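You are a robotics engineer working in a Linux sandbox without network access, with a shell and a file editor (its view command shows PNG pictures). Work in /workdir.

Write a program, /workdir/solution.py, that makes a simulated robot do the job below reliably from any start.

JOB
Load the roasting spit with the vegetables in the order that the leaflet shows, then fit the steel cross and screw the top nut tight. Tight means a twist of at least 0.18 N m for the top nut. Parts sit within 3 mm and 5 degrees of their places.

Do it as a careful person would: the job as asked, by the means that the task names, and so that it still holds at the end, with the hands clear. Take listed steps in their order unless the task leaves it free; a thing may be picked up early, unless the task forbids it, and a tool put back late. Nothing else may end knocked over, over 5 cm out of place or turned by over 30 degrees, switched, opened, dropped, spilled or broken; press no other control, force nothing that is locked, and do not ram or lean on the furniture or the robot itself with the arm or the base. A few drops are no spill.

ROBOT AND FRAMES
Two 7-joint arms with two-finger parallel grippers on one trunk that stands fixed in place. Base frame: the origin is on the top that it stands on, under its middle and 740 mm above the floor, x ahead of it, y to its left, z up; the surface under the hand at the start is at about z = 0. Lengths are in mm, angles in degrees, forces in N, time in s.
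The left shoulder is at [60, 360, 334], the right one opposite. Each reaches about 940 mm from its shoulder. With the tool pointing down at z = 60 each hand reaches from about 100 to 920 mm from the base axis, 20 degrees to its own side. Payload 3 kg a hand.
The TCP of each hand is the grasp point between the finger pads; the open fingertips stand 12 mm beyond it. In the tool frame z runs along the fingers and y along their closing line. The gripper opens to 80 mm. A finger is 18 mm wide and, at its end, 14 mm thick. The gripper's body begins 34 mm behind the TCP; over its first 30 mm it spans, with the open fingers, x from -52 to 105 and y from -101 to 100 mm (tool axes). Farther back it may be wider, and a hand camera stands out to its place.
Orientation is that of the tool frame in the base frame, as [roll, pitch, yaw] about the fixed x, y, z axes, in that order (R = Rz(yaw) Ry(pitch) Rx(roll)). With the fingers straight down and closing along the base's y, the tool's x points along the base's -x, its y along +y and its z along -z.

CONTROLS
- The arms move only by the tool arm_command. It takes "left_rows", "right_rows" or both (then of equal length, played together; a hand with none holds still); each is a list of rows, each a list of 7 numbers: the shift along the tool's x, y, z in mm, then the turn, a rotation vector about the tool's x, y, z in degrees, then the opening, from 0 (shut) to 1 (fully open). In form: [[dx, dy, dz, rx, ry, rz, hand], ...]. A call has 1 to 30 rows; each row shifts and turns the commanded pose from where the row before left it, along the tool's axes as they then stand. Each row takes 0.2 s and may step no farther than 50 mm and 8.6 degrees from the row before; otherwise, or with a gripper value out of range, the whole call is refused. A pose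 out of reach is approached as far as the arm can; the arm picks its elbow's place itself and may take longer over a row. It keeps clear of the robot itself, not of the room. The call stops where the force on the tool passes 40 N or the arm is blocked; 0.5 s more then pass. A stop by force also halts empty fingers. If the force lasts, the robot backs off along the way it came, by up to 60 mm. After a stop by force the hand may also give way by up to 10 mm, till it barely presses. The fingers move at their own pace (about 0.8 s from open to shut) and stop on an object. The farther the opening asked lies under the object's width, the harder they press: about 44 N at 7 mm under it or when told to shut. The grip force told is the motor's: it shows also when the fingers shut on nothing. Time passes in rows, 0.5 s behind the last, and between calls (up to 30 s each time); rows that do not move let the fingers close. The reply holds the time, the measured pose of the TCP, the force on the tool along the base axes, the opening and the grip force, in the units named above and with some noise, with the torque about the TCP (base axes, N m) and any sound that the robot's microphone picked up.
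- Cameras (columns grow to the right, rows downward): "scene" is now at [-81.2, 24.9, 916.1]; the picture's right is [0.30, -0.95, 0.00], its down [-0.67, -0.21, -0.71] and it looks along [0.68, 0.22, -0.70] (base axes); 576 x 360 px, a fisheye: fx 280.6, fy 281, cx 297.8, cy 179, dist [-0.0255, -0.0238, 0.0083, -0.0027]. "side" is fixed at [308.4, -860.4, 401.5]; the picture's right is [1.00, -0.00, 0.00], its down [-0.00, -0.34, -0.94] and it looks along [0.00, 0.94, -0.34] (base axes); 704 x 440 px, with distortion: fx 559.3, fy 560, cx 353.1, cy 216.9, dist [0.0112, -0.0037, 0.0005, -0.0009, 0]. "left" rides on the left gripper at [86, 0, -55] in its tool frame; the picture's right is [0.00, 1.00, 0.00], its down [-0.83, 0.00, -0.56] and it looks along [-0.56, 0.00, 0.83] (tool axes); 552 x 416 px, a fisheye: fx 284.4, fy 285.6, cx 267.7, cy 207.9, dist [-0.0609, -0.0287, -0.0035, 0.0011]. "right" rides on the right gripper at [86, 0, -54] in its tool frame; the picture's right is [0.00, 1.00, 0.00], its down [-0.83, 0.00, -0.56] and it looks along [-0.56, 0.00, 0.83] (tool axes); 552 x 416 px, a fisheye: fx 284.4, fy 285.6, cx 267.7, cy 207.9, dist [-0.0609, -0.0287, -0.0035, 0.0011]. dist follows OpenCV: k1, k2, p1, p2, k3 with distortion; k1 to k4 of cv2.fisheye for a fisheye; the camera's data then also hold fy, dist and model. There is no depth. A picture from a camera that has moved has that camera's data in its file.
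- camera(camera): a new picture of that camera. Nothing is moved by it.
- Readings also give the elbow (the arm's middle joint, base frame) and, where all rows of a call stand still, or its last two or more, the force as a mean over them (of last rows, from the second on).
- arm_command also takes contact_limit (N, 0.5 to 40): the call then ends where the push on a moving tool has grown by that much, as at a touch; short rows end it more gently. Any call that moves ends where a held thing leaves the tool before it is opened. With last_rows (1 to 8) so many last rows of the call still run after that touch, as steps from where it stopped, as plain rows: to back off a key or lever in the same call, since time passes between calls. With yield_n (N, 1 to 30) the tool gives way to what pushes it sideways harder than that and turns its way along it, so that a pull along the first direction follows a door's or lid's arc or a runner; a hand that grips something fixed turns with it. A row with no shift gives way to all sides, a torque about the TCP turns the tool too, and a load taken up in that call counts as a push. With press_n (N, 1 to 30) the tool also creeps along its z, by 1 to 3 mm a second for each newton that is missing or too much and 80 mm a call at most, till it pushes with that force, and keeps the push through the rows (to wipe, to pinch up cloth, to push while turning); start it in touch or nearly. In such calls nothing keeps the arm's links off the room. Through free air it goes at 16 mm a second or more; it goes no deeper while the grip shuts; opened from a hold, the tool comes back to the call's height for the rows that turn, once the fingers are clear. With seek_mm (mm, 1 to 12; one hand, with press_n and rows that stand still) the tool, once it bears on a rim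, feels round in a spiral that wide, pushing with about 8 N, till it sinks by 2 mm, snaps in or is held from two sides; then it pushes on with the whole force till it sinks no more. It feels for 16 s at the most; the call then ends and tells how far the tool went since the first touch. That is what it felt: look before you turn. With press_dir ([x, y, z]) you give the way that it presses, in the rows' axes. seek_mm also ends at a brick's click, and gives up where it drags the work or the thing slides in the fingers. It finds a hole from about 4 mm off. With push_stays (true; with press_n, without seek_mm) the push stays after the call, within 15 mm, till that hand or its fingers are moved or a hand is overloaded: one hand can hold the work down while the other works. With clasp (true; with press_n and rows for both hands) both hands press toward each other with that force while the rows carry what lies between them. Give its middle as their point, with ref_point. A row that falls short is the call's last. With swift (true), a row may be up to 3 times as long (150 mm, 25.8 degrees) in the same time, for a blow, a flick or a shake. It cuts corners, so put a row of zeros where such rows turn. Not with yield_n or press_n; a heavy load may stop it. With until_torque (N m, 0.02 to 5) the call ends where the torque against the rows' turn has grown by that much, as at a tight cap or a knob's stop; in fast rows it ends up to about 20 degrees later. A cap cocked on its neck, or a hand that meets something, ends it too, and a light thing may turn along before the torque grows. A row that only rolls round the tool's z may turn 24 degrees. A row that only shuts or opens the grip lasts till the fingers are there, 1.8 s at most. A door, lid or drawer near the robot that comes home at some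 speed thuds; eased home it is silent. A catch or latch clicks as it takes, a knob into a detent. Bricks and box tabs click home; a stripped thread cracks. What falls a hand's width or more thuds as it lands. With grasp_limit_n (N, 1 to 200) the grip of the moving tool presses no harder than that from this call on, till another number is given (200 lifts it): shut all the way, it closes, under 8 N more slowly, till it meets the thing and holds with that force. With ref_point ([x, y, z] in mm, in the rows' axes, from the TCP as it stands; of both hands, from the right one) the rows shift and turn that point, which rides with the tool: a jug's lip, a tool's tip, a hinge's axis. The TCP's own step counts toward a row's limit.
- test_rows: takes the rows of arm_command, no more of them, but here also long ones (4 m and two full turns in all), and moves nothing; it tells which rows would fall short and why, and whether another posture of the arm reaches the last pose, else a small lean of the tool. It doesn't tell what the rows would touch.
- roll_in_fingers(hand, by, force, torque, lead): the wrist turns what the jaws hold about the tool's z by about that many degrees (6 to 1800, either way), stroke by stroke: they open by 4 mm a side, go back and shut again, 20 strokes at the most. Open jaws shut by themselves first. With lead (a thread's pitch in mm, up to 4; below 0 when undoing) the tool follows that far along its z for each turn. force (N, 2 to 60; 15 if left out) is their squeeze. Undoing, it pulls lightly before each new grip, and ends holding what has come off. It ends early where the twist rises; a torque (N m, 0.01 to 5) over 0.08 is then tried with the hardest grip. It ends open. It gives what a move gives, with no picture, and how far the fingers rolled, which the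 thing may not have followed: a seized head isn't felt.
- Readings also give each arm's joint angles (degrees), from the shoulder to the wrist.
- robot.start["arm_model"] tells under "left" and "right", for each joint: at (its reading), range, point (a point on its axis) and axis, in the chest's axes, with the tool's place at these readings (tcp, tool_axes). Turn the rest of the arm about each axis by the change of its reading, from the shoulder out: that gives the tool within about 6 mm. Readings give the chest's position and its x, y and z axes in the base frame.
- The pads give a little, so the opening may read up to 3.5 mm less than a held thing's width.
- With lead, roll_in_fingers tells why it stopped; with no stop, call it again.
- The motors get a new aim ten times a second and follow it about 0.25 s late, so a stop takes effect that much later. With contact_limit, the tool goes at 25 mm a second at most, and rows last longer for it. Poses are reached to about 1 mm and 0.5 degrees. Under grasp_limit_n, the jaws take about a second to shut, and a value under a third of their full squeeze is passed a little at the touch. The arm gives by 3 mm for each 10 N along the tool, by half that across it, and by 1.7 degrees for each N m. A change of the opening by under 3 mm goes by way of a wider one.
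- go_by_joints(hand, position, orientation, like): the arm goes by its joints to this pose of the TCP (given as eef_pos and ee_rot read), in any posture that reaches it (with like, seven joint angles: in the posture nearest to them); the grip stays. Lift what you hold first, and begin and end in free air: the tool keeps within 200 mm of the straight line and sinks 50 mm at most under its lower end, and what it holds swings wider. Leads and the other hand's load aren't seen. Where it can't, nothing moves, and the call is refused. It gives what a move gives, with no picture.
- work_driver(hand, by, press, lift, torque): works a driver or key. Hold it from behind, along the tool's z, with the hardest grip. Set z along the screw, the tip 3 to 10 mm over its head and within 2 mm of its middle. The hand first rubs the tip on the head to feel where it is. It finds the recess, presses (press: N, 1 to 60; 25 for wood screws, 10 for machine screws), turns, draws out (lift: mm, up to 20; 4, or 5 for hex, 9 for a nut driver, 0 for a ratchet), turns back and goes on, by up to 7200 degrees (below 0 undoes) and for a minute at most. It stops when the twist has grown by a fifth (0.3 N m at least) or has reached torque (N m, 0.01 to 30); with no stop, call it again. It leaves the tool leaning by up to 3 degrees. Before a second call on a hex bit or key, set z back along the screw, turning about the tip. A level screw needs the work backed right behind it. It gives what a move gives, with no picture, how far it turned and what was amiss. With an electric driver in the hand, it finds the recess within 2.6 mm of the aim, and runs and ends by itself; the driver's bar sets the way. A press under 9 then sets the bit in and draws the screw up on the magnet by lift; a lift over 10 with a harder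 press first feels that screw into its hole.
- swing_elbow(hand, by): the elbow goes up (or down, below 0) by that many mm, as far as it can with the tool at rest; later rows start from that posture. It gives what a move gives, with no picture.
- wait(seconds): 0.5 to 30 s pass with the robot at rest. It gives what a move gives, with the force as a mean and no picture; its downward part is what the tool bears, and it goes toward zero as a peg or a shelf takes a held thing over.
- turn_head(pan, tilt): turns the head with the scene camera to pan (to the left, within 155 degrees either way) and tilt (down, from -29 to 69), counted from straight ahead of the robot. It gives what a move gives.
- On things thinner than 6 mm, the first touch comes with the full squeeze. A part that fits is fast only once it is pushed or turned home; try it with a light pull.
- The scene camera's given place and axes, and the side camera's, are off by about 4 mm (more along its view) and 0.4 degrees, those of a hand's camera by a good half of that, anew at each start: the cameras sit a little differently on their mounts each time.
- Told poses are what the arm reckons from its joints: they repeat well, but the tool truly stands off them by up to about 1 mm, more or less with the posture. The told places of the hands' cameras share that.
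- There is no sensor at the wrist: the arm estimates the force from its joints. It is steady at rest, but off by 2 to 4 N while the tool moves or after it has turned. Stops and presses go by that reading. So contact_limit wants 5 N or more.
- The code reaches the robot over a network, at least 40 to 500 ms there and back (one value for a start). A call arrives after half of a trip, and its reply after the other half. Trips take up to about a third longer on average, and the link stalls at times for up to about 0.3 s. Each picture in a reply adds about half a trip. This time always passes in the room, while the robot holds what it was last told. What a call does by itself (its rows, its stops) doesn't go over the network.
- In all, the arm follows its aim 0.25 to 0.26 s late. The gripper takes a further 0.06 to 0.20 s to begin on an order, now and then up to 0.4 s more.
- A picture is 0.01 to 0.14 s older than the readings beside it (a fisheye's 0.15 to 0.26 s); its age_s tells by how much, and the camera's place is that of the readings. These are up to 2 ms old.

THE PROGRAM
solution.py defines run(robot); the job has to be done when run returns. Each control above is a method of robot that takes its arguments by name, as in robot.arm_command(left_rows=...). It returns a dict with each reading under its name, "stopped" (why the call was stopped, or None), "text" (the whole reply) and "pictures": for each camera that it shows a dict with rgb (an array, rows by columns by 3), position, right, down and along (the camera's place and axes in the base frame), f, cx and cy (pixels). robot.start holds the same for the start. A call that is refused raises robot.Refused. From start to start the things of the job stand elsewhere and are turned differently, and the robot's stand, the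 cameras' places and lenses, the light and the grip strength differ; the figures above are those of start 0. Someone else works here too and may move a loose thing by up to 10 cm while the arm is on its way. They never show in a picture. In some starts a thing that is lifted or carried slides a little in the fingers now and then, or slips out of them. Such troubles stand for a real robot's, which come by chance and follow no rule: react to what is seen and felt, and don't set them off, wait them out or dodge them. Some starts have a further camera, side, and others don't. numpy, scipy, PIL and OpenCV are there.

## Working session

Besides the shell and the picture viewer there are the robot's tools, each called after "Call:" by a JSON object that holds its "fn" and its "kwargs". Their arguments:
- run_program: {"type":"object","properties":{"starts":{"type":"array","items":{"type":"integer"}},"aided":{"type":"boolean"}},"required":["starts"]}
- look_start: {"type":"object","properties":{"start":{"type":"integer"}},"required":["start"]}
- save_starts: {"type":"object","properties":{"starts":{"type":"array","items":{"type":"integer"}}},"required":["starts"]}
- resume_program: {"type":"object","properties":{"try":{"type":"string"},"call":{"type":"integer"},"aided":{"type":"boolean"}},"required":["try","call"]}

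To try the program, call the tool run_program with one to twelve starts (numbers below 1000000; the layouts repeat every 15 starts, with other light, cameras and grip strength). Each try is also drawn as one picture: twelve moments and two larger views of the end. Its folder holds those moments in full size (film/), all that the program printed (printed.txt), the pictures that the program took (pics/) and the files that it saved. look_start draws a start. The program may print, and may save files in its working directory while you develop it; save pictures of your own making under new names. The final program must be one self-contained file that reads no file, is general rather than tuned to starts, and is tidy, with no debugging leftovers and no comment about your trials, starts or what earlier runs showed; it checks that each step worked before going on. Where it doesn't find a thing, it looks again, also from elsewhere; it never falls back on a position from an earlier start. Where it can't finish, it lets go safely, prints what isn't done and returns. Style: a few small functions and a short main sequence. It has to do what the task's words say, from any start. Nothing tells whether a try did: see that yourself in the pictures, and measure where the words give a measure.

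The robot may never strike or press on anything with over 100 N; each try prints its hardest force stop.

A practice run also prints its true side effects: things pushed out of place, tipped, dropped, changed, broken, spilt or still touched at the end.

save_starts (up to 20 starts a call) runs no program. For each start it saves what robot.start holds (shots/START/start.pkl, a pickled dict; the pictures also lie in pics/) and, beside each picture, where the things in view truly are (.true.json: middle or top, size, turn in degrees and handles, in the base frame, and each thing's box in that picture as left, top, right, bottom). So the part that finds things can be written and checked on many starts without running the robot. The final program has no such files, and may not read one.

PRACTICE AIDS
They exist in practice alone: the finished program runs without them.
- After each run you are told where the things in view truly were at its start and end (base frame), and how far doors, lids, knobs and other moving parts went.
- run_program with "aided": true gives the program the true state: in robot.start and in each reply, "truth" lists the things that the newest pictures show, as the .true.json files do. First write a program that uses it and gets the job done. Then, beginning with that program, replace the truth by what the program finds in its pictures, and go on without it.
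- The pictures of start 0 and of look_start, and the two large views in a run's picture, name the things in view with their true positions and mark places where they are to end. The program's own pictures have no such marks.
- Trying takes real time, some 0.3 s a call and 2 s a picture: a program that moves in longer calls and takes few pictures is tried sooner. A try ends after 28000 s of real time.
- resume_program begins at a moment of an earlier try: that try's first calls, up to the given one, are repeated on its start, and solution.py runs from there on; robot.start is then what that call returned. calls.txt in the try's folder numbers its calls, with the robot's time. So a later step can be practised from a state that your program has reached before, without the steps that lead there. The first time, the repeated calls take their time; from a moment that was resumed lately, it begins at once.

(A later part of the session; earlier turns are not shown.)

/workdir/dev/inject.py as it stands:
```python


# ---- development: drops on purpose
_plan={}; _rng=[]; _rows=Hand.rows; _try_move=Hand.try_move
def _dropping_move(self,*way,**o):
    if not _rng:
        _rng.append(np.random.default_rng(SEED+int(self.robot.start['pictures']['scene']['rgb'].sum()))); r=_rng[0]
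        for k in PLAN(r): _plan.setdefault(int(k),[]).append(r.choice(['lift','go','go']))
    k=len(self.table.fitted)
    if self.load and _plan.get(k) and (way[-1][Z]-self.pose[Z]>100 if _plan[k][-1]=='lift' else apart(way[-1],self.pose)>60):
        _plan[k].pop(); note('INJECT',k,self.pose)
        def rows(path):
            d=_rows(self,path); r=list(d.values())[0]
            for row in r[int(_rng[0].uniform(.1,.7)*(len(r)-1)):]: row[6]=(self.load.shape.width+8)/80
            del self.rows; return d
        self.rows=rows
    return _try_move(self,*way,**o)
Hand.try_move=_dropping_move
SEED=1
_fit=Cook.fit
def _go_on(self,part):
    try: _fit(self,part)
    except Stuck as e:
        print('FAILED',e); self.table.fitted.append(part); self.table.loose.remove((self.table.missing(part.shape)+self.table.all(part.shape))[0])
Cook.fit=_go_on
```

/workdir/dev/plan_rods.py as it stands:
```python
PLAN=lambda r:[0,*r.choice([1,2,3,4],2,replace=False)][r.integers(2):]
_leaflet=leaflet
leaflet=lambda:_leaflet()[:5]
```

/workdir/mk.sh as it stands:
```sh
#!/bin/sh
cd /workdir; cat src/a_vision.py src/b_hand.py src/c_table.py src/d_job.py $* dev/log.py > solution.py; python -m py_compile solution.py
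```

```bash
cd /workdir && for d in runs/022_*; do echo == $d; grep -E '^pan |^seated|PROBE|PRINT|^held' $d/log.txt | cut -c1-150; grep -A9 'PROBE OFFSET' $d/log.txt | sed 's/q \[.*\] stops/stops/; s/.press_dir.: \[[^]]*\]//' | cut -c1-260; done
```

```text
== runs/022_start3
pan [286.9 -13.1   0.    9.2   0.    0.    1.1   0.6  -0.5   0.1  -0.1   0. ] 0.8255997508392046 4
pan [287.3 -13.    0.    8.9   0.    0.    3.9  -1.4  -4.3   0.1  -0.1  -0.2] 0.8164239561049997 4
pan check [-0.3 -0.1  0.   0.   0.   0. ] 0.8662294599339639
seated sleeve [-0.1 -0.1  0.   0.1  0.   0. ] 0.6266272818551896 True
held cross [ -0.6   0.  -10.   -0.    0.2   0. ] [0. 0. 0. 0. 0. 0.] 0.3787583247929007 False
pan check [0.  0.2 0.  0.  0.  0. ] 0.9208860073428509
seated cross [-0.4  0.4  0.  -0.1  0.   0. ] 0.6841962303435043 True
held nut [-0.   0.  -8.5  0.  -0.1  0. ] [0. 0. 0. 0. 4. 0.] 0.6399532636227355 False
pan check [0.4 0.  0.  0.  0.  0. ] 0.6842437133345497
PROBE 0 -4 [286.8 -17.5 195.2 -81.    0.    0.1] [-0.1 -4.4  4.7 -0.2 -0.1  0.1]
PROBE 0 -3 [287.6 -15.4 193.8 -80.5  -0.1   0.1] [ 0.7 -2.3  3.3  0.3 -0.2  0.1]
PROBE 0 -2 [287.5 -14.2 191.7 -80.9   0.3  -0.3] [ 0.6 -1.1  1.2 -0.1  0.2 -0.3]
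PROBE 0 2 [287.2 -13.6 191.7 -80.6   0.4   0.3] [ 0.3 -0.5  1.2  0.2  0.3  0.3]
PROBE 0 3 [287.1 -10.5 195.4 -80.6  -0.1  -0.2] [ 0.2  2.6  4.9  0.2 -0.2 -0.2]
PROBE 0 4 [286.9  -9.1 195.3 -80.9   0.2   0.1] [-0.   4.   4.8 -0.1  0.1  0.1]
PROBE -3 0 [284.3 -12.6 195.4 -80.9   0.2   0.1] [-2.6  0.5  4.9 -0.1  0.1  0.1]
PROBE -2 0 [284.5 -13.5 195.5 -80.6  -0.1  -0.2] [-2.4 -0.4  5.   0.2 -0.2 -0.2]
PROBE 2 0 [287.3 -13.6 191.8 -81.    0.2   0.1] [ 0.4 -0.5  1.3 -0.2  0.1  0.1]
PROBE 3 0 [290.1 -13.2 195.3 -80.5   0.1  -0. ] [ 3.2 -0.1  4.8  0.3  0.  -0. ]
PROBE OFFSET [-3.4  1.6]
seated nut [0.2 1.  0.  0.7 0.  0. ] 0.8649896926951268 True
PRINT Done: the spit is loaded and its nut is tight.
PROBE OFFSET [-3.4  1.6]
   #185 293s/413 arm_ l {'contact_limit': 9} [283.1, -11.2, 195.3] [180.0, 0.1, 99.0] F [-0.8, -0.6, 0.0] Mz 0.17 w 33.2 27.7 q [55, -7, 4, 149, 1, 37, -23] stopped in row 5 (left hand): the force on the tool changed by as much as was asked; the commanded pose
   #186 294s/415 arm_ l {'contact_limit': 9} [283.1, -11.4, 195.3] [180.0, 0.1, 99.0] F [-0.2, -0.2, 0.6] Mz -0.02 w 33.2 27.8 q [54, -6, 4, 149, 1, 37, -23] stopped in row 3 (left hand): the force on the tool changed by as much as was asked; the commanded pos
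   #187 302s/431 arm_ l {'press_n': 8, , 'seek_mm': 4} [287.6, -13.4, 191.7] [180.0, 0.1, 99.0] F [0.6, 2.5, 1.0] Mz -0.02 w 33.2 28.4 q [54, -5, 5, 148, 1, 37, -23] the left tool went since the first touch: [4.5, -2.2, -3.6] stopped in row 2 (left hand): it s
   #188 303s/433 arm_ l {'contact_limit': 9} [287.6, -13.4, 191.7] [180.0, 0.1, 99.0] F [-0.7, 1.2, 2.8] Mz -0.02 w 33.2 28.3 q [54, -5, 5, 148, 1, 37, -23]
   #189 304s/435 arm_ l {'press_n': 6, } [287.6, -13.5, 191.7] [-179.8, 0.1, 99.0] F [-1.0, 1.7, 5.2] Mz -0.02 w 33.2 28.0 q [54, -5, 5, 148, 1, 37, -23]
   #190 368s/519 roll l {'hand': 'left', 'by': 1080, 'force': 20, 'torque': 0.3, 'lead': 1.25} [286.8, -11.7, 187.1] [-180.0, 0.5, -61.5] F [-1.0, -2.4, -0.5] Mz -0.27 w 51.2 0.0 q [46, -5, 13, 148, 2, 37, -184] fingers rolled: 1060.0 strokes: 7
   #191 432s/617 roll l {'hand': 'left', 'by': 1080, 'force': 20, 'torque': 0.3, 'lead': 1.25} [287.4, -12.7, 184.5] [179.9, 0.2, -61.3] F [-1.0, -0.8, -1.3] Mz -0.14 w 51.2 0.0 q [41, -5, 18, 149, 2, 36, -184] fingers rolled: 900.0 strokes: 6
   #192 479s/689 roll l {'hand': 'left', 'by': 1080, 'force': 20, 'torque': 0.3, 'lead': 1.25} [287.3, -12.7, 182.9] [180.0, -0.2, 92.6] F [-1.6, -0.1, -0.8] Mz -0.12 w 51.2 0.0 q [33, -5, 26, 149, 3, 36, -31] fingers rolled: 223.0 strokes: 5 stopped: the twis
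   #193 481s/691 arm_ l  [287.2, -12.6, 243.1] [180.0, -0.2, 92.6] F [-1.4, -1.2, -0.3] Mz -0.01 w 51.2 0.0 q [34, -13, 25, 146, 7, 46, -34]
== runs/022_start53
pan [278.  269.4   0.    6.5   0.    0.    1.5   0.8  -2.5   0.2   0.1   0.3] 0.7589061272671062 4
pan [277.5 269.6   0.    7.4   0.    0.   -1.9  -0.   -2.7  -0.6  -0.1  -0.1] 0.8243151702352056 3
pan check [1. 0. 0. 0. 0. 0.] 0.893054021693486
seated sleeve [ 0.1  0.4  0.  -0.3  0.   0. ] 0.5865537053609693 True
held cross [-0.   0.  -8.3  0.1 -0.   0. ] [0. 0. 0. 0. 1. 0.] 0.37206317388149823 False
pan check [0.5 0.  0.  0.  0.  0. ] 0.9605657564880418
seated cross [ 0.3 -0.1  0.  -0.1  0.   0. ] 0.5811505753151083 True
held nut [ 0.6  0.  -8.4  0.   0.1  0. ] [-3.  0.  3.  0. -3.  0.] 0.5467395230758124 False
pan check [0.6 0.  0.  0.  0.  0. ] 0.6784871992236773
PROBE 0 -4 [277.6 265.8 195.2  97.5  -0.2  -0. ] [ 0.  -3.2  4.8  0.1 -0.1 -0. ]
PROBE 0 -3 [277.6 266.3 195.3  97.5  -0.2   0. ] [ 0.  -2.7  4.9  0.1 -0.1  0. ]
PROBE 0 -2 [277.7 269.1 191.5  97.2   0.3  -0.1] [ 0.1  0.1  1.1 -0.2  0.4 -0.1]
PROBE 0 2 [278.2 271.  194.6  97.3  -0.2  -0.1] [ 0.6  2.   4.2 -0.1 -0.1 -0.1]
PROBE 0 3 [277.6 272.  195.2  97.7  -0.2   0.4] [ 0.   3.   4.8  0.3 -0.1  0.4]
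PROBE 0 4 [277.3 273.2 195.1  97.2  -0.1  -0.1] [-0.3  4.2  4.7 -0.2  0.  -0.1]
PROBE -3 0 [274.6 269.1 195.2  97.7  -0.1  -0.1] [-3.   0.1  4.8  0.3  0.  -0.1]
PROBE -2 0 [277.6 269.1 191.6  97.1  -0.   -0.2] [ 0.   0.1  1.2 -0.3  0.1 -0.2]
PROBE 2 0 [280.2 268.8 195.3  97.6  -0.1   0.2] [ 2.6 -0.2  4.9  0.2  0.   0.2]
PROBE 3 0 [280.3 269.4 195.3  97.6  -0.1  -0.2] [ 2.7  0.4  4.9  0.2  0.  -0.2]
PROBE OFFSET [ 3.8 -0.3]
seated nut [-0.7 -0.5  0.   0.8  0.   0. ] 0.8451325290761841 True
PRINT Done: the spit is loaded and its nut is tight.
PROBE OFFSET [ 3.8 -0.3]
   #162 231s/332 arm_ r {'contact_limit': 9} [281.6, 268.5, 195.2] [179.7, -0.1, -82.9] F [0.1, -0.1, 1.7] Mz 0.09 w 32.8 31.8 q [65, 29, 6, 99, -3, 53, -24] stopped in row 5 (right hand): the force on the tool changed by as much as was asked; the commanded po
   #163 233s/336 arm_ r {'contact_limit': 9} [281.5, 269.0, 195.3] [-179.8, 0.1, -82.4] F [-1.1, 1.9, -0.9] Mz 0.01 w 32.8 31.7 q [65, 29, 6, 99, -4, 52, -25] stopped in row 3 (right hand): the force on the tool changed by as much as was asked; the commanded p
   #164 240s/351 arm_ r {'press_n': 8, , 'seek_mm': 4} [276.3, 269.8, 191.5] [179.7, 0.0, -82.6] F [-0.8, 1.3, 0.3] Mz -0.03 w 32.8 31.6 q [65, 29, 7, 99, -4, 52, -24] the right tool went since the first touch: [-5.2, 0.7, -3.7] stopped in row 2 (right hand): 
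   #165 241s/353 arm_ r {'contact_limit': 9} [276.2, 269.8, 191.5] [179.8, 0.0, -82.6] F [0.3, 0.0, 2.1] Mz 0.0 w 32.8 32.0 q [65, 29, 7, 99, -4, 52, -24]
   #166 242s/355 arm_ r {'press_n': 6, } [276.2, 269.8, 191.5] [179.8, 0.0, -82.6] F [-0.6, -1.7, 6.7] Mz 0.03 w 32.8 31.6 q [65, 29, 7, 99, -4, 52, -24]
   #167 308s/441 roll r {'hand': 'right', 'by': 1080, 'force': 20, 'torque': 0.3, 'lead': 1.25} [276.7, 270.0, 188.2] [179.9, 0.0, 177.0] F [0.6, -1.5, 0.5] Mz 0.04 w 50.8 0.0 q [56, 30, 17, 99, -11, 52, 81] fingers rolled: 1000.0 strokes: 6
   #168 372s/541 roll r {'hand': 'right', 'by': 1080, 'force': 20, 'torque': 0.3, 'lead': 1.25} [276.6, 269.9, 185.5] [-179.8, 0.0, 156.6] F [0.0, -1.3, 0.8] Mz 0.19 w 50.8 0.0 q [63, 30, 9, 99, -6, 52, 98] fingers rolled: 920.0 strokes: 6
   #169 408s/605 roll r {'hand': 'right', 'by': 1080, 'force': 20, 'torque': 0.3, 'lead': 1.25} [276.2, 270.2, 184.9] [180.0, -0.8, -56.9] F [2.2, 0.0, -1.2] Mz 0.01 w 50.2 0.0 q [43, 34, 33, 98, -23, 55, -38] fingers rolled: 270.0 strokes: 4 stopped: the twis
   #170 409s/607 arm_ r  [275.7, 270.9, 245.1] [180.0, -0.8, -56.9] F [2.0, -0.2, -1.3] Mz -0.02 w 50.2 0.1 q [42, 30, 35, 96, -20, 61, -40]
== runs/022_start7
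pan [320.9 264.5   0.   -3.3   0.    0.   -0.4   2.2  -3.6   0.5   0.1  -0.4] 0.19744143777628836 4
pan [385.6 273.3   0.   -5.4   0.    0.   -2.    2.1  -3.2  -0.3  -0.3  -0.2] 0.8405111710485538 4
pan [384.8 272.8   0.   -5.7   0.    0.   -1.4  -0.9   1.2   0.3  -0.   -0. ] 0.867480407964147 4
pan check [-0.   0.1  0.   0.   0.   0. ] 0.8687142043633279
seated sleeve [-0.1  0.3  0.  -0.1  0.   0. ] 0.6316168476543436 True
held cross [-0.4  0.  -8.6  0.  -0.1  0. ] [0. 0. 0. 0. 0. 0.] 0.36636376793503866 False
pan check [-0.2  0.1  0.   0.   0.   0. ] 0.952930256931976
seated cross [ 0.1 -0.   0.  -0.2  0.   0. ] 0.5717448448579278 True
held nut [ 0.1  0.  -7.9  0.   0.1  0. ] [-1.  0.  1.  0. -1.  0.] 0.6290121069893035 False
pan check [-0.3 -0.1  0.   0.   0.   0. ] 0.6703458175387902
PROBE 0 -4 [385.3 269.3 195.2  84.6  -0.2   0.2] [ 0.5 -3.4  5.3  0.3 -0.1  0.2]
PROBE 0 -3 [384.4 270.1 195.1  84.1  -0.2   0.2] [-0.4 -2.6  5.2 -0.2 -0.1  0.2]
PROBE 0 -2 [384.6 270.2 195.3  84.6  -0.1  -0.3] [-0.2 -2.5  5.4  0.3  0.  -0.3]
PROBE 0 2 [385.  274.6 194.1  84.1  -0.2   0.2] [ 0.2  1.9  4.2 -0.2 -0.1  0.2]
PROBE 0 3 [384.7 276.3 195.3  84.6  -0.1   0.1] [-0.1  3.6  5.4  0.3  0.   0.1]
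PROBE 0 4 [384.6 276.6 195.2  84.1  -0.2   0.1] [-0.2  3.9  5.3 -0.2 -0.1  0.1]
PROBE -3 0 [381.9 273.2 195.2  84.6   0.1  -0.2] [-2.9  0.5  5.3  0.3  0.2 -0.2]
PROBE -2 0 [384.4 273.1 191.6  84.1   0.1   0.1] [-0.4  0.4  1.7 -0.2  0.2  0.1]
PROBE 2 0 [384.3 273.  191.6  84.6  -0.3   0.1] [-0.5  0.3  1.7  0.3 -0.2  0.1]
PROBE 3 0 [388.8 272.  195.4  84.2  -0.2   0. ] [ 4.  -0.7  5.5 -0.1 -0.1  0. ]
PROBE OFFSET [3.3 1.8]
seated nut [-0.1 -0.7  0.  -1.1  0.   0. ] 0.7903316145547892 True
PRINT Done: the spit is loaded and its nut is tight.
PROBE OFFSET [3.3 1.8]
   #182 316s/408 arm_ r {'contact_limit': 9} [388.5, 274.8, 195.4] [180.0, -0.2, -95.8] F [-0.9, 1.1, 0.0] Mz 0.08 w 32.8 36.7 q [61, 37, 3, 84, -2, 58, -20] stopped in row 5 (right hand): the force on the tool changed by as much as was asked; the commanded po
   #183 318s/412 arm_ r {'contact_limit': 9} [388.6, 275.0, 195.4] [180.0, -0.2, -95.8] F [0.0, -0.1, 0.7] Mz -0.01 w 32.8 36.3 q [61, 38, 3, 84, -2, 58, -20] stopped in row 3 (right hand): the force on the tool changed by as much as was asked; the commanded p
   #184 326s/431 arm_ r {'press_n': 8, , 'seek_mm': 4} [384.4, 272.9, 191.5] [-179.9, 0.5, -96.4] F [2.5, 4.1, -1.4] Mz 0.05 w 32.8 36.7 q [60, 37, 3, 86, -2, 56, -20] the right tool went since the first touch: [-4.2, -2.1, -3.6] stopped in row 2 (right hand):
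   #185 328s/433 arm_ r {'contact_limit': 9} [384.4, 273.0, 191.5] [-179.9, 0.1, -95.6] F [1.9, 3.4, 1.2] Mz -0.15 w 32.8 36.7 q [60, 37, 3, 86, -2, 57, -20]
   #186 329s/435 arm_ r {'press_n': 6, } [384.4, 273.0, 191.5] [-179.8, 0.1, -95.6] F [0.1, 1.3, 6.3] Mz -0.16 w 32.8 36.7 q [60, 37, 3, 86, -2, 57, -20]
   #187 395s/519 roll r {'hand': 'right', 'by': 1080, 'force': 20, 'torque': 0.3, 'lead': 1.25} [384.5, 272.5, 189.1] [179.7, -0.9, 134.1] F [1.9, -0.7, 1.0] Mz 0.13 w 51.0 0.1 q [65, 37, -3, 87, 3, 56, 107] fingers rolled: 1030.0 strokes: 7
   #188 460s/620 roll r {'hand': 'right', 'by': 1080, 'force': 20, 'torque': 0.3, 'lead': 1.25} [384.1, 272.9, 186.6] [179.4, -0.9, 133.4] F [1.7, -0.8, 0.8] Mz 0.13 w 50.8 0.0 q [63, 37, 0, 87, 1, 55, 109] fingers rolled: 900.0 strokes: 6
   #189 497s/684 roll r {'hand': 'right', 'by': 1080, 'force': 20, 'torque': 0.3, 'lead': 1.25} [384.3, 272.6, 185.2] [-179.4, 1.1, -66.5] F [0.6, 0.3, 0.4] Mz -0.02 w 50.5 0.1 q [41, 40, 28, 87, -20, 57, -40] fingers rolled: 235.0 strokes: 4 stopped: the twis
   #190 499s/686 arm_ r  [383.9, 271.2, 245.3] [-179.4, 1.1, -66.5] F [0.0, 1.3, -0.7] Mz 0.01 w 50.5 0.0 q [40, 36, 29, 85, -18, 63, -41]
```

```bash
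cd /workdir && ./mk.sh dev/inject.py dev/plan_rods.py
```

```text
(no output)
```

Call:
{"fn": "run_program", "kwargs": {"starts": [0,1,2,3,4,5,6,7,8,9,10,11], "aided": true}}

```text
start 0: the program ran to its end; ended at 3808 s after 1825 calls; force stops 2, the hardest at 40 N; side effects: none; picture: runs/023_start0/film.png
truly, at the start (base frame, mm): spit pan middle [282.0, -10.0, 88.0], turned -91.0 degrees; post sleeve middle [427.0, -395.0, 101.0], turned -88.0 degrees; skewer middle [423.0, -229.0, 81.0], turned -88.0 degrees; new potato middle [190.0, 220.0, 27.0], turned -108.0 degrees; carrot chunk middle [259.0, 194.0, 22.0], turned -108.0 degrees; red onion middle [329.0, 168.0, 25.0], turned -108.0 degrees; skewer middle [424.0, -269.0, 81.0], turned -88.0 degrees; red onion middle [347.0, 242.0, 25.0], turned -28.0 degrees; carrot chunk middle [278.0, 268.0, 22.0], turned -28.0 degrees; new potato middle [208.0, 294.0, 27.0], turned -28.0 degrees; skewer middle [425.0, -309.0, 81.0], turned -88.0 degrees; new potato middle [238.0, 365.0, 27.0], turned 52.0 degrees; carrot chunk middle [307.0, 338.0, 22.0], turned 52.0 degrees; red onion middle [376.0, 312.0, 25.0], turned 52.0 degrees; skewer middle [427.0, -349.0, 81.0], turned -88.0 degrees; red onion middle [395.0, 386.0, 25.0], turned 132.0 degrees
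truly, at the end (base frame, mm): spit pan middle [282.0, -10.0, 88.0], turned -91.0 degrees; post sleeve middle [282.0, -11.0, 79.0], turned -46.0 degrees; skewer middle [382.0, -75.0, 3.0], turned 169.0 degrees; new potato middle [190.0, 220.0, 27.0], turned -108.0 degrees; carrot chunk middle [259.0, 194.0, 22.0], turned -108.0 degrees; red onion middle [329.0, 168.0, 25.0], turned -108.0 degrees; skewer middle [323.0, 29.0, 87.0], turned -110.0 degrees; red onion middle [347.0, 242.0, 25.0], turned -28.0 degrees; carrot chunk middle [278.0, 268.0, 22.0], turned -28.0 degrees; new potato middle [208.0, 294.0, 27.0], turned -28.0 degrees; skewer middle [372.0, -89.0, 3.0], turned 169.0 degrees; new potato middle [238.0, 365.0, 27.0], turned 52.0 degrees; carrot chunk middle [307.0, 338.0, 22.0], turned 52.0 degrees; red onion middle [376.0, 312.0, 25.0], turned 52.0 degrees; skewer middle [242.0, 33.0, 87.0], turned 30.0 degrees; red onion middle [395.0, 386.0, 25.0], turned 132.0 degrees
FAILED no skewer is to be found within reach
FAILED no skewer is to be found within reach
Done: the spit is loaded and its nut is tight.

start 1: the program ran to its end; ended at 1303 s after 642 calls; force stops 0; side effects: none; picture: runs/023_start1/film.png
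truly, at the start (base frame, mm): spit pan middle [271.0, -25.0, 88.0], turned -99.0 degrees; post sleeve middle [389.0, -399.0, 101.0], turned -97.0 degrees; skewer middle [410.0, -235.0, 81.0], turned -97.0 degrees; new potato middle [177.0, 232.0, 27.0], turned -114.0 degrees; carrot chunk middle [244.0, 200.0, 22.0], turned -114.0 degrees; red onion middle [311.0, 168.0, 25.0], turned -114.0 degrees; skewer middle [405.0, -275.0, 81.0], turned -97.0 degrees; red onion middle [335.0, 240.0, 25.0], turned -34.0 degrees; carrot chunk middle [269.0, 272.0, 22.0], turned -34.0 degrees; new potato middle [202.0, 304.0, 27.0], turned -34.0 degrees; skewer middle [401.0, -314.0, 81.0], turned -97.0 degrees; new potato middle [238.0, 372.0, 27.0], turned 46.0 degrees; carrot chunk middle [305.0, 339.0, 22.0], turned 46.0 degrees; red onion middle [371.0, 307.0, 25.0], turned 46.0 degrees; skewer middle [396.0, -354.0, 81.0], turned -97.0 degrees; red onion middle [396.0, 379.0, 25.0], turned 126.0 degrees
truly, at the end (base frame, mm): spit pan middle [271.0, -25.0, 88.0], turned -99.0 degrees; post sleeve middle [271.0, -24.0, 79.0], turned -70.0 degrees; skewer middle [319.0, 8.0, 87.0], turned -85.0 degrees; new potato middle [177.0, 232.0, 27.0], turned -114.0 degrees; carrot chunk middle [244.0, 200.0, 22.0], turned -114.0 degrees; red onion middle [311.0, 168.0, 25.0], turned -114.0 degrees; skewer middle [305.0, -73.0, 87.0], turned -48.0 degrees; red onion middle [335.0, 240.0, 25.0], turned -34.0 degrees; carrot chunk middle [269.0, 272.0, 22.0], turned -34.0 degrees; new potato middle [202.0, 304.0, 27.0], turned -34.0 degrees; skewer middle [237.0, 23.0, 87.0], turned 66.0 degrees; new potato middle [238.0, 372.0, 27.0], turned 46.0 degrees; carrot chunk middle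 [305.0, 339.0, 22.0], turned 46.0 degrees; red onion middle [371.0, 307.0, 25.0], turned 46.0 degrees; skewer middle [224.0, -57.0, 87.0], turned 48.0 degrees; red onion middle [396.0, 379.0, 25.0], turned 126.0 degrees
Done: the spit is loaded and its nut is tight.

start 2: the program ran to its end; ended at 630 s after 350 calls; force stops 0; side effects: none; picture: runs/023_start2/film.png
truly, at the start (base frame, mm): spit pan middle [342.0, -23.0, 88.0], turned -88.0 degrees; post sleeve middle [405.0, -348.0, 101.0], turned -100.0 degrees; skewer middle [435.0, -185.0, 81.0], turned -100.0 degrees; new potato middle [240.0, 177.0, 27.0], turned -99.0 degrees; carrot chunk middle [313.0, 163.0, 22.0], turned -99.0 degrees; red onion middle [386.0, 148.0, 25.0], turned -99.0 degrees; skewer middle [428.0, -225.0, 81.0], turned -100.0 degrees; red onion middle [392.0, 224.0, 25.0], turned -19.0 degrees; carrot chunk middle [319.0, 239.0, 22.0], turned -19.0 degrees; new potato middle [247.0, 253.0, 27.0], turned -19.0 degrees; skewer middle [421.0, -264.0, 81.0], turned -100.0 degrees; new potato middle [265.0, 328.0, 27.0], turned 61.0 degrees; carrot chunk middle [337.0, 313.0, 22.0], turned 61.0 degrees; red onion middle [410.0, 298.0, 25.0], turned 61.0 degrees; skewer middle [414.0, -304.0, 81.0], turned -100.0 degrees; red onion middle [416.0, 374.0, 25.0], turned 141.0 degrees
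truly, at the end (base frame, mm): spit pan middle [342.0, -23.0, 88.0], turned -88.0 degrees; post sleeve middle [342.0, -24.0, 79.0], turned -70.0 degrees; skewer middle [473.0, -39.0, 3.0], turned -164.0 degrees; new potato middle [240.0, 177.0, 27.0], turned -99.0 degrees; carrot chunk middle [313.0, 163.0, 22.0], turned -99.0 degrees; red onion middle [386.0, 148.0, 25.0], turned -99.0 degrees; skewer middle [381.0, 18.0, 87.0], turned -44.0 degrees; red onion middle [392.0, 224.0, 25.0], turned -19.0 degrees; carrot chunk middle [319.0, 239.0, 22.0], turned -19.0 degrees; new potato middle [247.0, 253.0, 27.0], turned -19.0 degrees; skewer middle [299.0, 16.0, 87.0], turned 2.0 degrees; new potato middle [265.0, 328.0, 27.0], turned 61.0 degrees; carrot chunk middle [337.0, 313.0, 22.0], turned 61.0 degrees; red onion middle [410.0, 298.0, 25.0], turned 61.0 degrees; skewer middle [302.0, -66.0, 87.0], turned -17.0 degrees; red onion middle [416.0, 374.0, 25.0], turned 141.0 degrees
FAILED no skewer is to be found within reach
Done: the spit is loaded and its nut is tight.

start 3: the program ran to its end; ended at 2080 s after 1034 calls; force stops 0; side effects: none; picture: runs/023_start3/film.png
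truly, at the start (base frame, mm): spit pan middle [287.0, -13.0, 88.0], turned -81.0 degrees; post sleeve middle [413.0, -355.0, 101.0], turned -81.0 degrees; skewer middle [390.0, -191.0, 81.0], turned -81.0 degrees; new potato middle [242.0, 223.0, 27.0], turned -102.0 degrees; carrot chunk middle [314.0, 205.0, 22.0], turned -102.0 degrees; red onion middle [386.0, 188.0, 25.0], turned -102.0 degrees; skewer middle [396.0, -231.0, 81.0], turned -81.0 degrees; red onion middle [395.0, 263.0, 25.0], turned -22.0 degrees; carrot chunk middle [323.0, 281.0, 22.0], turned -22.0 degrees; new potato middle [251.0, 299.0, 27.0], turned -22.0 degrees; skewer middle [402.0, -270.0, 81.0], turned -81.0 degrees; new potato middle [273.0, 372.0, 27.0], turned 58.0 degrees; carrot chunk middle [345.0, 354.0, 22.0], turned 58.0 degrees; red onion middle [416.0, 336.0, 25.0], turned 58.0 degrees; skewer middle [408.0, -310.0, 81.0], turned -81.0 degrees; red onion middle [426.0, 412.0, 25.0], turned 138.0 degrees
truly, at the end (base frame, mm): spit pan middle [287.0, -13.0, 88.0], turned -81.0 degrees; post sleeve middle [427.0, -355.0, 101.0], turned -86.0 degrees; skewer middle [322.0, 33.0, 87.0], turned -111.0 degrees; new potato middle [242.0, 223.0, 27.0], turned -102.0 degrees; carrot chunk middle [314.0, 205.0, 22.0], turned -102.0 degrees; red onion middle [386.0, 188.0, 25.0], turned -102.0 degrees; skewer middle [241.0, 22.0, 87.0], turned 8.0 degrees; red onion middle [395.0, 263.0, 25.0], turned -22.0 degrees; carrot chunk middle [323.0, 281.0, 22.0], turned -22.0 degrees; new potato middle [251.0, 299.0, 27.0], turned -22.0 degrees; skewer middle [452.0, -192.0, 3.0], turned -180.0 degrees; new potato middle [273.0, 372.0, 27.0], turned 58.0 degrees; carrot chunk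 middle [345.0, 354.0, 22.0], turned 58.0 degrees; red onion middle [416.0, 336.0, 25.0], turned 58.0 degrees; skewer middle [253.0, -60.0, 87.0], turned -171.0 degrees; red onion middle [426.0, 412.0, 25.0], turned 138.0 degrees
FAILED the sleeve could not be fitted
FAILED no skewer is to be found within reach
Done: the spit is loaded and its nut is tight.

start 4: the program ran to its end; ended at 1966 s after 1033 calls; force stops 0; side effects: none; picture: runs/023_start4/film.png
truly, at the start (base frame, mm): spit pan middle [261.0, -20.0, 88.0], turned -83.0 degrees; post sleeve middle [425.0, -258.0, 101.0], turned -91.0 degrees; skewer middle [428.0, -93.0, 81.0], turned -91.0 degrees; new potato middle [259.0, 167.0, 27.0], turned -85.0 degrees; carrot chunk middle [333.0, 170.0, 22.0], turned -85.0 degrees; red onion middle [407.0, 174.0, 25.0], turned -85.0 degrees; skewer middle [428.0, -133.0, 81.0], turned -91.0 degrees; red onion middle [395.0, 249.0, 25.0], turned -5.0 degrees; carrot chunk middle [321.0, 246.0, 22.0], turned -5.0 degrees; new potato middle [247.0, 243.0, 27.0], turned -5.0 degrees; skewer middle [427.0, -173.0, 81.0], turned -91.0 degrees; new potato middle [247.0, 319.0, 27.0], turned 75.0 degrees; carrot chunk middle [321.0, 322.0, 22.0], turned 75.0 degrees; red onion middle [395.0, 325.0, 25.0], turned 75.0 degrees; skewer middle [427.0, -213.0, 81.0], turned -91.0 degrees; red onion middle [383.0, 400.0, 25.0], turned 155.0 degrees
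truly, at the end (base frame, mm): spit pan middle [261.0, -20.0, 88.0], turned -83.0 degrees; post sleeve middle [260.0, -20.0, 79.0], turned -96.0 degrees; skewer middle [296.0, 26.0, 87.0], turned -67.0 degrees; new potato middle [259.0, 167.0, 27.0], turned -85.0 degrees; carrot chunk middle [333.0, 170.0, 22.0], turned -85.0 degrees; red onion middle [407.0, 174.0, 25.0], turned -85.0 degrees; skewer middle [270.0, 8.0, 15.0], turned -128.0 degrees; red onion middle [395.0, 249.0, 25.0], turned -5.0 degrees; carrot chunk middle [321.0, 246.0, 22.0], turned -5.0 degrees; new potato middle [247.0, 243.0, 27.0], turned -5.0 degrees; skewer middle [216.0, 14.0, 87.0], turned 7.0 degrees; new potato middle [247.0, 319.0, 27.0], turned 75.0 degrees; carrot chunk middle [321.0, 322.0, 22.0], turned 75.0 degrees; red onion middle [395.0, 325.0, 25.0], turned 75.0 degrees; skewer middle [251.0, -39.0, 15.0], turned 47.0 degrees; red onion middle [383.0, 400.0, 25.0], turned 155.0 degrees
FAILED no skewer is to be found within reach
FAILED no skewer is to be found within reach
Done: the spit is loaded and its nut is tight.

start 5: the program ran to its end; ended at 1079 s after 630 calls; force stops 0; side effects: none; picture: runs/023_start5/film.png
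truly, at the start (base frame, mm): spit pan middle [349.0, -20.0, 88.0], turned -100.0 degrees; post sleeve middle [439.0, -380.0, 101.0], turned -87.0 degrees; skewer middle [432.0, -215.0, 81.0], turned -87.0 degrees; new potato middle [293.0, 169.0, 27.0], turned -90.0 degrees; carrot chunk middle [367.0, 167.0, 22.0], turned -90.0 degrees; red onion middle [441.0, 164.0, 25.0], turned -90.0 degrees; skewer middle [434.0, -255.0, 81.0], turned -87.0 degrees; red onion middle [434.0, 240.0, 25.0], turned -10.0 degrees; carrot chunk middle [360.0, 243.0, 22.0], turned -10.0 degrees; new potato middle [286.0, 245.0, 27.0], turned -10.0 degrees; skewer middle [436.0, -295.0, 81.0], turned -87.0 degrees; new potato middle [291.0, 321.0, 27.0], turned 70.0 degrees; carrot chunk middle [365.0, 319.0, 22.0], turned 70.0 degrees; red onion middle [439.0, 316.0, 25.0], turned 70.0 degrees; skewer middle [438.0, -334.0, 81.0], turned -87.0 degrees; red onion middle [433.0, 392.0, 25.0], turned 150.0 degrees
truly, at the end (base frame, mm): spit pan middle [349.0, -20.0, 88.0], turned -100.0 degrees; post sleeve middle [349.0, -21.0, 79.0], turned -71.0 degrees; skewer middle [420.0, -33.0, 24.0], turned 13.0 degrees; new potato middle [294.0, 176.0, 27.0], turned -90.0 degrees; carrot chunk middle [368.0, 173.0, 22.0], turned -90.0 degrees; red onion middle [442.0, 170.0, 25.0], turned -90.0 degrees; skewer middle [397.0, 13.0, 87.0], turned -115.0 degrees; red onion middle [436.0, 246.0, 25.0], turned -10.0 degrees; carrot chunk middle [362.0, 249.0, 22.0], turned -10.0 degrees; new potato middle [288.0, 252.0, 27.0], turned -10.0 degrees; skewer middle [315.0, 29.0, 87.0], turned -70.0 degrees; new potato middle [294.0, 328.0, 27.0], turned 70.0 degrees; carrot chunk middle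 [368.0, 325.0, 22.0], turned 70.0 degrees; red onion middle [443.0, 322.0, 25.0], turned 70.0 degrees; skewer middle [208.0, -50.0, 3.0], turned 180.0 degrees; red onion middle [437.0, 398.0, 25.0], turned 150.0 degrees
FAILED the left arm stopped short
FAILED the left arm stopped short
Done: the spit is loaded and its nut is tight.

start 6: the program ran to its end; ended at 1230 s after 715 calls; force stops 0; side effects: none; picture: runs/023_start6/film.png
truly, at the start (base frame, mm): spit pan middle [322.0, -35.0, 88.0], turned -87.0 degrees; post sleeve middle [392.0, -352.0, 101.0], turned -104.0 degrees; skewer middle [433.0, -192.0, 81.0], turned -104.0 degrees; new potato middle [181.0, 216.0, 27.0], turned -115.0 degrees; carrot chunk middle [247.0, 182.0, 22.0], turned -115.0 degrees; red onion middle [313.0, 147.0, 25.0], turned -115.0 degrees; skewer middle [423.0, -231.0, 81.0], turned -104.0 degrees; red onion middle [340.0, 218.0, 25.0], turned -35.0 degrees; carrot chunk middle [274.0, 253.0, 22.0], turned -35.0 degrees; new potato middle [209.0, 287.0, 27.0], turned -35.0 degrees; skewer middle [414.0, -270.0, 81.0], turned -104.0 degrees; new potato middle [247.0, 353.0, 27.0], turned 45.0 degrees; carrot chunk middle [312.0, 319.0, 22.0], turned 45.0 degrees; red onion middle [378.0, 284.0, 25.0], turned 45.0 degrees; skewer middle [404.0, -309.0, 81.0], turned -104.0 degrees; red onion middle [405.0, 356.0, 25.0], turned 125.0 degrees
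truly, at the end (base frame, mm): spit pan middle [323.0, -34.0, 88.0], turned -87.0 degrees; post sleeve middle [322.0, -34.0, 79.0], turned -133.0 degrees; skewer middle [365.0, -72.0, 87.0], turned -61.0 degrees; new potato middle [181.0, 216.0, 27.0], turned -115.0 degrees; carrot chunk middle [247.0, 182.0, 22.0], turned -115.0 degrees; red onion middle [313.0, 147.0, 25.0], turned -115.0 degrees; skewer middle [362.0, 9.0, 87.0], turned -150.0 degrees; red onion middle [340.0, 218.0, 25.0], turned -35.0 degrees; carrot chunk middle [274.0, 253.0, 22.0], turned -35.0 degrees; new potato middle [209.0, 287.0, 27.0], turned -35.0 degrees; skewer middle [280.0, 5.0, 87.0], turned -13.0 degrees; new potato middle [247.0, 353.0, 27.0], turned 45.0 degrees; carrot chunk middle [312.0, 319.0, 22.0], turned 45.0 degrees; red onion middle [378.0, 284.0, 25.0], turned 45.0 degrees; skewer middle [282.0, -77.0, 87.0], turned 7.0 degrees; red onion middle [405.0, 356.0, 25.0], turned 125.0 degrees
Done: the spit is loaded and its nut is tight.

start 7: the program ran to its end; ended at 589 s after 309 calls; force stops 0; side effects: none; picture: runs/023_start7/film.png
truly, at the start (base frame, mm): spit pan middle [318.0, 265.0, 88.0], turned -92.0 degrees; post sleeve middle [431.0, -64.0, 101.0], turned -88.0 degrees; skewer middle [426.0, 102.0, 81.0], turned -88.0 degrees; new potato middle [229.0, 459.0, 27.0], turned -72.0 degrees; carrot chunk middle [300.0, 478.0, 22.0], turned -72.0 degrees; red onion middle [371.0, 498.0, 25.0], turned -72.0 degrees; skewer middle [428.0, 62.0, 81.0], turned -88.0 degrees; red onion middle [343.0, 568.0, 25.0], turned 8.0 degrees; carrot chunk middle [271.0, 549.0, 22.0], turned 8.0 degrees; new potato middle [200.0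, 529.0, 27.0], turned 8.0 degrees; skewer middle [429.0, 22.0, 81.0], turned -88.0 degrees; new potato middle [183.0, 603.0, 27.0], turned 88.0 degrees; carrot chunk middle [254.0, 623.0, 22.0], turned 88.0 degrees; red onion middle [326.0, 642.0, 25.0], turned 88.0 degrees; skewer middle [431.0, -18.0, 81.0], turned -88.0 degrees; red onion middle [297.0, 713.0, 25.0], turned 168.0 degrees
truly, at the end (base frame, mm): spit pan middle [318.0, 265.0, 88.0], turned -92.0 degrees; post sleeve middle [318.0, 265.0, 79.0], turned -93.0 degrees; skewer middle [276.0, 226.0, 87.0], turned -48.0 degrees; new potato middle [229.0, 459.0, 27.0], turned -72.0 degrees; carrot chunk middle [300.0, 478.0, 22.0], turned -72.0 degrees; red onion middle [371.0, 498.0, 25.0], turned -72.0 degrees; skewer middle [279.0, 308.0, 87.0], turned -121.0 degrees; red onion middle [343.0, 568.0, 25.0], turned 8.0 degrees; carrot chunk middle [271.0, 549.0, 22.0], turned 8.0 degrees; new potato middle [200.0, 529.0, 27.0], turned 8.0 degrees; skewer middle [361.0, 304.0, 87.0], turned -153.0 degrees; new potato middle [183.0, 603.0, 27.0], turned 88.0 degrees; carrot chunk middle [254.0, 623.0, 22.0], turned 88.0 degrees; red onion middle [326.0, 642.0, 25.0], turned 88.0 degrees; skewer middle [358.0, 222.0, 87.0], turned -55.0 degrees; red onion middle [297.0, 713.0, 25.0], turned 168.0 degrees
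Done: the spit is loaded and its nut is tight.

start 8: the program ran to its end; ended at 4943 s after 2477 calls; force stops 0; side effects: none; picture: runs/023_start8/film.png
truly, at the start (base frame, mm): spit pan middle [278.0, 269.0, 88.0], turned -83.0 degrees; post sleeve middle [389.0, -53.0, 101.0], turned -106.0 degrees; skewer middle [437.0, 106.0, 81.0], turned -106.0 degrees; new potato middle [185.0, 478.0, 27.0], turned -89.0 degrees; carrot chunk middle [259.0, 476.0, 22.0], turned -89.0 degrees; red onion middle [333.0, 474.0, 25.0], turned -89.0 degrees; skewer middle [426.0, 67.0, 81.0], turned -106.0 degrees; red onion middle [326.0, 550.0, 25.0], turned -9.0 degrees; carrot chunk middle [252.0, 552.0, 22.0], turned -9.0 degrees; new potato middle [177.0, 554.0, 27.0], turned -9.0 degrees; skewer middle [415.0, 29.0, 81.0], turned -106.0 degrees; new potato middle [182.0, 630.0, 27.0], turned 71.0 degrees; carrot chunk middle [256.0, 628.0, 22.0], turned 71.0 degrees; red onion middle [330.0, 626.0, 25.0], turned 71.0 degrees; skewer middle [404.0, -9.0, 81.0], turned -106.0 degrees; red onion middle [323.0, 702.0, 25.0], turned 151.0 degrees
truly, at the end (base frame, mm): spit pan middle [278.0, 269.0, 88.0], turned -83.0 degrees; post sleeve middle [278.0, 269.0, 79.0], turned -110.0 degrees; skewer middle [242.0, 223.0, 87.0], turned -99.0 degrees; new potato middle [185.0, 478.0, 27.0], turned -89.0 degrees; carrot chunk middle [259.0, 476.0, 22.0], turned -89.0 degrees; red onion middle [333.0, 474.0, 25.0], turned -89.0 degrees; skewer middle [233.0, 306.0, 87.0], turned 21.0 degrees; red onion middle [326.0, 550.0, 25.0], turned -9.0 degrees; carrot chunk middle [252.0, 552.0, 22.0], turned -9.0 degrees; new potato middle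 [177.0, 554.0, 27.0], turned -9.0 degrees; skewer middle [323.0, 234.0, 87.0], turned -157.0 degrees; new potato middle [182.0, 630.0, 27.0], turned 71.0 degrees; carrot chunk middle [256.0, 628.0, 22.0], turned 71.0 degrees; red onion middle [330.0, 626.0, 25.0], turned 71.0 degrees; skewer middle [315.0, 314.0, 87.0], turned -38.0 degrees; red onion middle [323.0, 702.0, 25.0], turned 151.0 degrees
FAILED the sleeve could not be fitted
Done: the spit is loaded and its nut is tight.

start 9: the program ran to its end; ended at 1710 s after 860 calls; force stops 0; side effects: none; picture: runs/023_start9/film.png
truly, at the start (base frame, mm): spit pan middle [270.0, 177.0, 88.0], turned -81.0 degrees; post sleeve middle [395.0, -168.0, 101.0], turned -94.0 degrees; skewer middle [407.0, -3.0, 81.0], turned -94.0 degrees; new potato middle [205.0, 362.0, 27.0], turned -86.0 degrees; carrot chunk middle [279.0, 365.0, 22.0], turned -86.0 degrees; red onion middle [353.0, 368.0, 25.0], turned -86.0 degrees; skewer middle [405.0, -43.0, 81.0], turned -94.0 degrees; red onion middle [341.0, 443.0, 25.0], turned -6.0 degrees; carrot chunk middle [267.0, 440.0, 22.0], turned -6.0 degrees; new potato middle [193.0, 438.0, 27.0], turned -6.0 degrees; skewer middle [402.0, -83.0, 81.0], turned -94.0 degrees; new potato middle [193.0, 514.0, 27.0], turned 74.0 degrees; carrot chunk middle [267.0, 517.0, 22.0], turned 74.0 degrees; red onion middle [341.0, 519.0, 25.0], turned 74.0 degrees; skewer middle [399.0, -123.0, 81.0], turned -94.0 degrees; red onion middle [329.0, 595.0, 25.0], turned 154.0 degrees
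truly, at the end (base frame, mm): spit pan middle [270.0, 177.0, 88.0], turned -81.0 degrees; post sleeve middle [270.0, 177.0, 79.0], turned -96.0 degrees; skewer middle [235.0, 131.0, 87.0], turned -2.0 degrees; new potato middle [205.0, 362.0, 27.0], turned -86.0 degrees; carrot chunk middle [279.0, 365.0, 22.0], turned -86.0 degrees; red onion middle [353.0, 368.0, 25.0], turned -86.0 degrees; skewer middle [316.0, 143.0, 87.0], turned 90.0 degrees; red onion middle [341.0, 443.0, 25.0], turned -6.0 degrees; carrot chunk middle [267.0, 440.0, 22.0], turned -6.0 degrees; new potato middle [193.0, 438.0, 27.0], turned -6.0 degrees; skewer middle [304.0, 223.0, 87.0], turned -38.0 degrees; new potato middle [193.0, 514.0, 27.0], turned 74.0 degrees; carrot chunk middle [267.0, 517.0, 22.0], turned 74.0 degrees; red onion middle [341.0, 519.0, 25.0], turned 74.0 degrees; skewer middle [223.0, 212.0, 87.0], turned 7.0 degrees; red onion middle [329.0, 595.0, 25.0], turned 154.0 degrees
Done: the spit is loaded and its nut is tight.

start 10: the program ran to its end; ended at 1538 s after 780 calls; force stops 1, the hardest at 40 N; side effects: none; picture: runs/023_start10/film.png
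truly, at the start (base frame, mm): spit pan middle [299.0, -22.0, 88.0], turned -105.0 degrees; post sleeve middle [394.0, -362.0, 101.0], turned -97.0 degrees; skewer middle [415.0, -198.0, 81.0], turned -97.0 degrees; new potato middle [266.0, 193.0, 27.0], turned -80.0 degrees; carrot chunk middle [339.0, 203.0, 22.0], turned -80.0 degrees; red onion middle [413.0, 213.0, 25.0], turned -80.0 degrees; skewer middle [410.0, -237.0, 81.0], turned -97.0 degrees; red onion middle [394.0, 287.0, 25.0], turned 0.0 degrees; carrot chunk middle [320.0, 277.0, 22.0], turned 0.0 degrees; new potato middle [247.0, 267.0, 27.0], turned 0.0 degrees; skewer middle [405.0, -277.0, 81.0], turned -97.0 degrees; new potato middle [239.0, 343.0, 27.0], turned 80.0 degrees; carrot chunk middle [313.0, 353.0, 22.0], turned 80.0 degrees; red onion middle [386.0, 363.0, 25.0], turned 80.0 degrees; skewer middle [401.0, -317.0, 81.0], turned -97.0 degrees; red onion middle [367.0, 437.0, 25.0], turned 160.0 degrees
truly, at the end (base frame, mm): spit pan middle [299.0, -22.0, 88.0], turned -105.0 degrees; post sleeve middle [299.0, -22.0, 79.0], turned 43.0 degrees; skewer middle [350.0, 5.0, 87.0], turned -135.0 degrees; new potato middle [266.0, 193.0, 27.0], turned -80.0 degrees; carrot chunk middle [339.0, 203.0, 22.0], turned -80.0 degrees; red onion middle [413.0, 213.0, 25.0], turned -80.0 degrees; skewer middle [271.0, 28.0, 87.0], turned -20.0 degrees; red onion middle [394.0, 287.0, 25.0], turned 0.0 degrees; carrot chunk middle [320.0, 277.0, 22.0], turned 0.0 degrees; new potato middle [247.0, 267.0, 27.0], turned 0.0 degrees; skewer middle [249.0, -51.0, 87.0], turned -62.0 degrees; new potato middle [239.0, 343.0, 27.0], turned 80.0 degrees; carrot chunk middle [313.0, 353.0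, 22.0], turned 80.0 degrees; red onion middle [386.0, 363.0, 25.0], turned 80.0 degrees; skewer middle [270.0, 118.0, 3.0], turned -91.0 degrees; red onion middle [367.0, 437.0, 25.0], turned 160.0 degrees
FAILED no skewer is to be found within reach
Done: the spit is loaded and its nut is tight.

start 11: the program ran to its end; ended at 1125 s after 576 calls; force stops 0; side effects: none; picture: runs/023_start11/film.png
truly, at the start (base frame, mm): spit pan middle [320.0, -4.0, 88.0], turned -88.0 degrees; post sleeve middle [430.0, -340.0, 101.0], turned -87.0 degrees; skewer middle [422.0, -175.0, 81.0], turned -87.0 degrees; new potato middle [263.0, 180.0, 27.0], turned -79.0 degrees; carrot chunk middle [336.0, 191.0, 22.0], turned -79.0 degrees; red onion middle [410.0, 202.0, 25.0], turned -79.0 degrees; skewer middle [425.0, -215.0, 81.0], turned -87.0 degrees; red onion middle [390.0, 275.0, 25.0], turned 1.0 degrees; carrot chunk middle [317.0, 265.0, 22.0], turned 1.0 degrees; new potato middle [243.0, 254.0, 27.0], turned 1.0 degrees; skewer middle [427.0, -255.0, 81.0], turned -87.0 degrees; new potato middle [235.0, 330.0, 27.0], turned 81.0 degrees; carrot chunk middle [308.0, 341.0, 22.0], turned 81.0 degrees; red onion middle [382.0, 351.0, 25.0], turned 81.0 degrees; skewer middle [429.0, -295.0, 81.0], turned -87.0 degrees; red onion middle [362.0, 425.0, 25.0], turned 161.0 degrees
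truly, at the end (base frame, mm): spit pan middle [320.0, -4.0, 88.0], turned -88.0 degrees; post sleeve middle [320.0, -5.0, 79.0], turned 32.0 degrees; skewer middle [297.0, -43.0, 22.0], turned -144.0 degrees; new potato middle [263.0, 180.0, 27.0], turned -79.0 degrees; carrot chunk middle [336.0, 191.0, 22.0], turned -79.0 degrees; red onion middle [410.0, 202.0, 25.0], turned -79.0 degrees; skewer middle [358.0, 40.0, 87.0], turned -102.0 degrees; red onion middle [390.0, 275.0, 25.0], turned 1.0 degrees; carrot chunk middle [317.0, 265.0, 22.0], turned 1.0 degrees; new potato middle [243.0, 254.0, 27.0], turned 1.0 degrees; skewer middle [277.0, 35.0, 87.0], turned 2.0 degrees; new potato middle [235.0, 330.0, 27.0], turned 81.0 degrees; carrot chunk middle [308.0, 341.0, 22.0], turned 81.0 degrees; red onion middle [382.0, 351.0, 25.0], turned 81.0 degrees; skewer middle [281.0, -47.0, 87.0], turned 18.0 degrees; red onion middle [362.0, 425.0, 25.0], turned 161.0 degrees
FAILED no skewer is to be found within reach
Done: the spit is loaded and its nut is tight.
```

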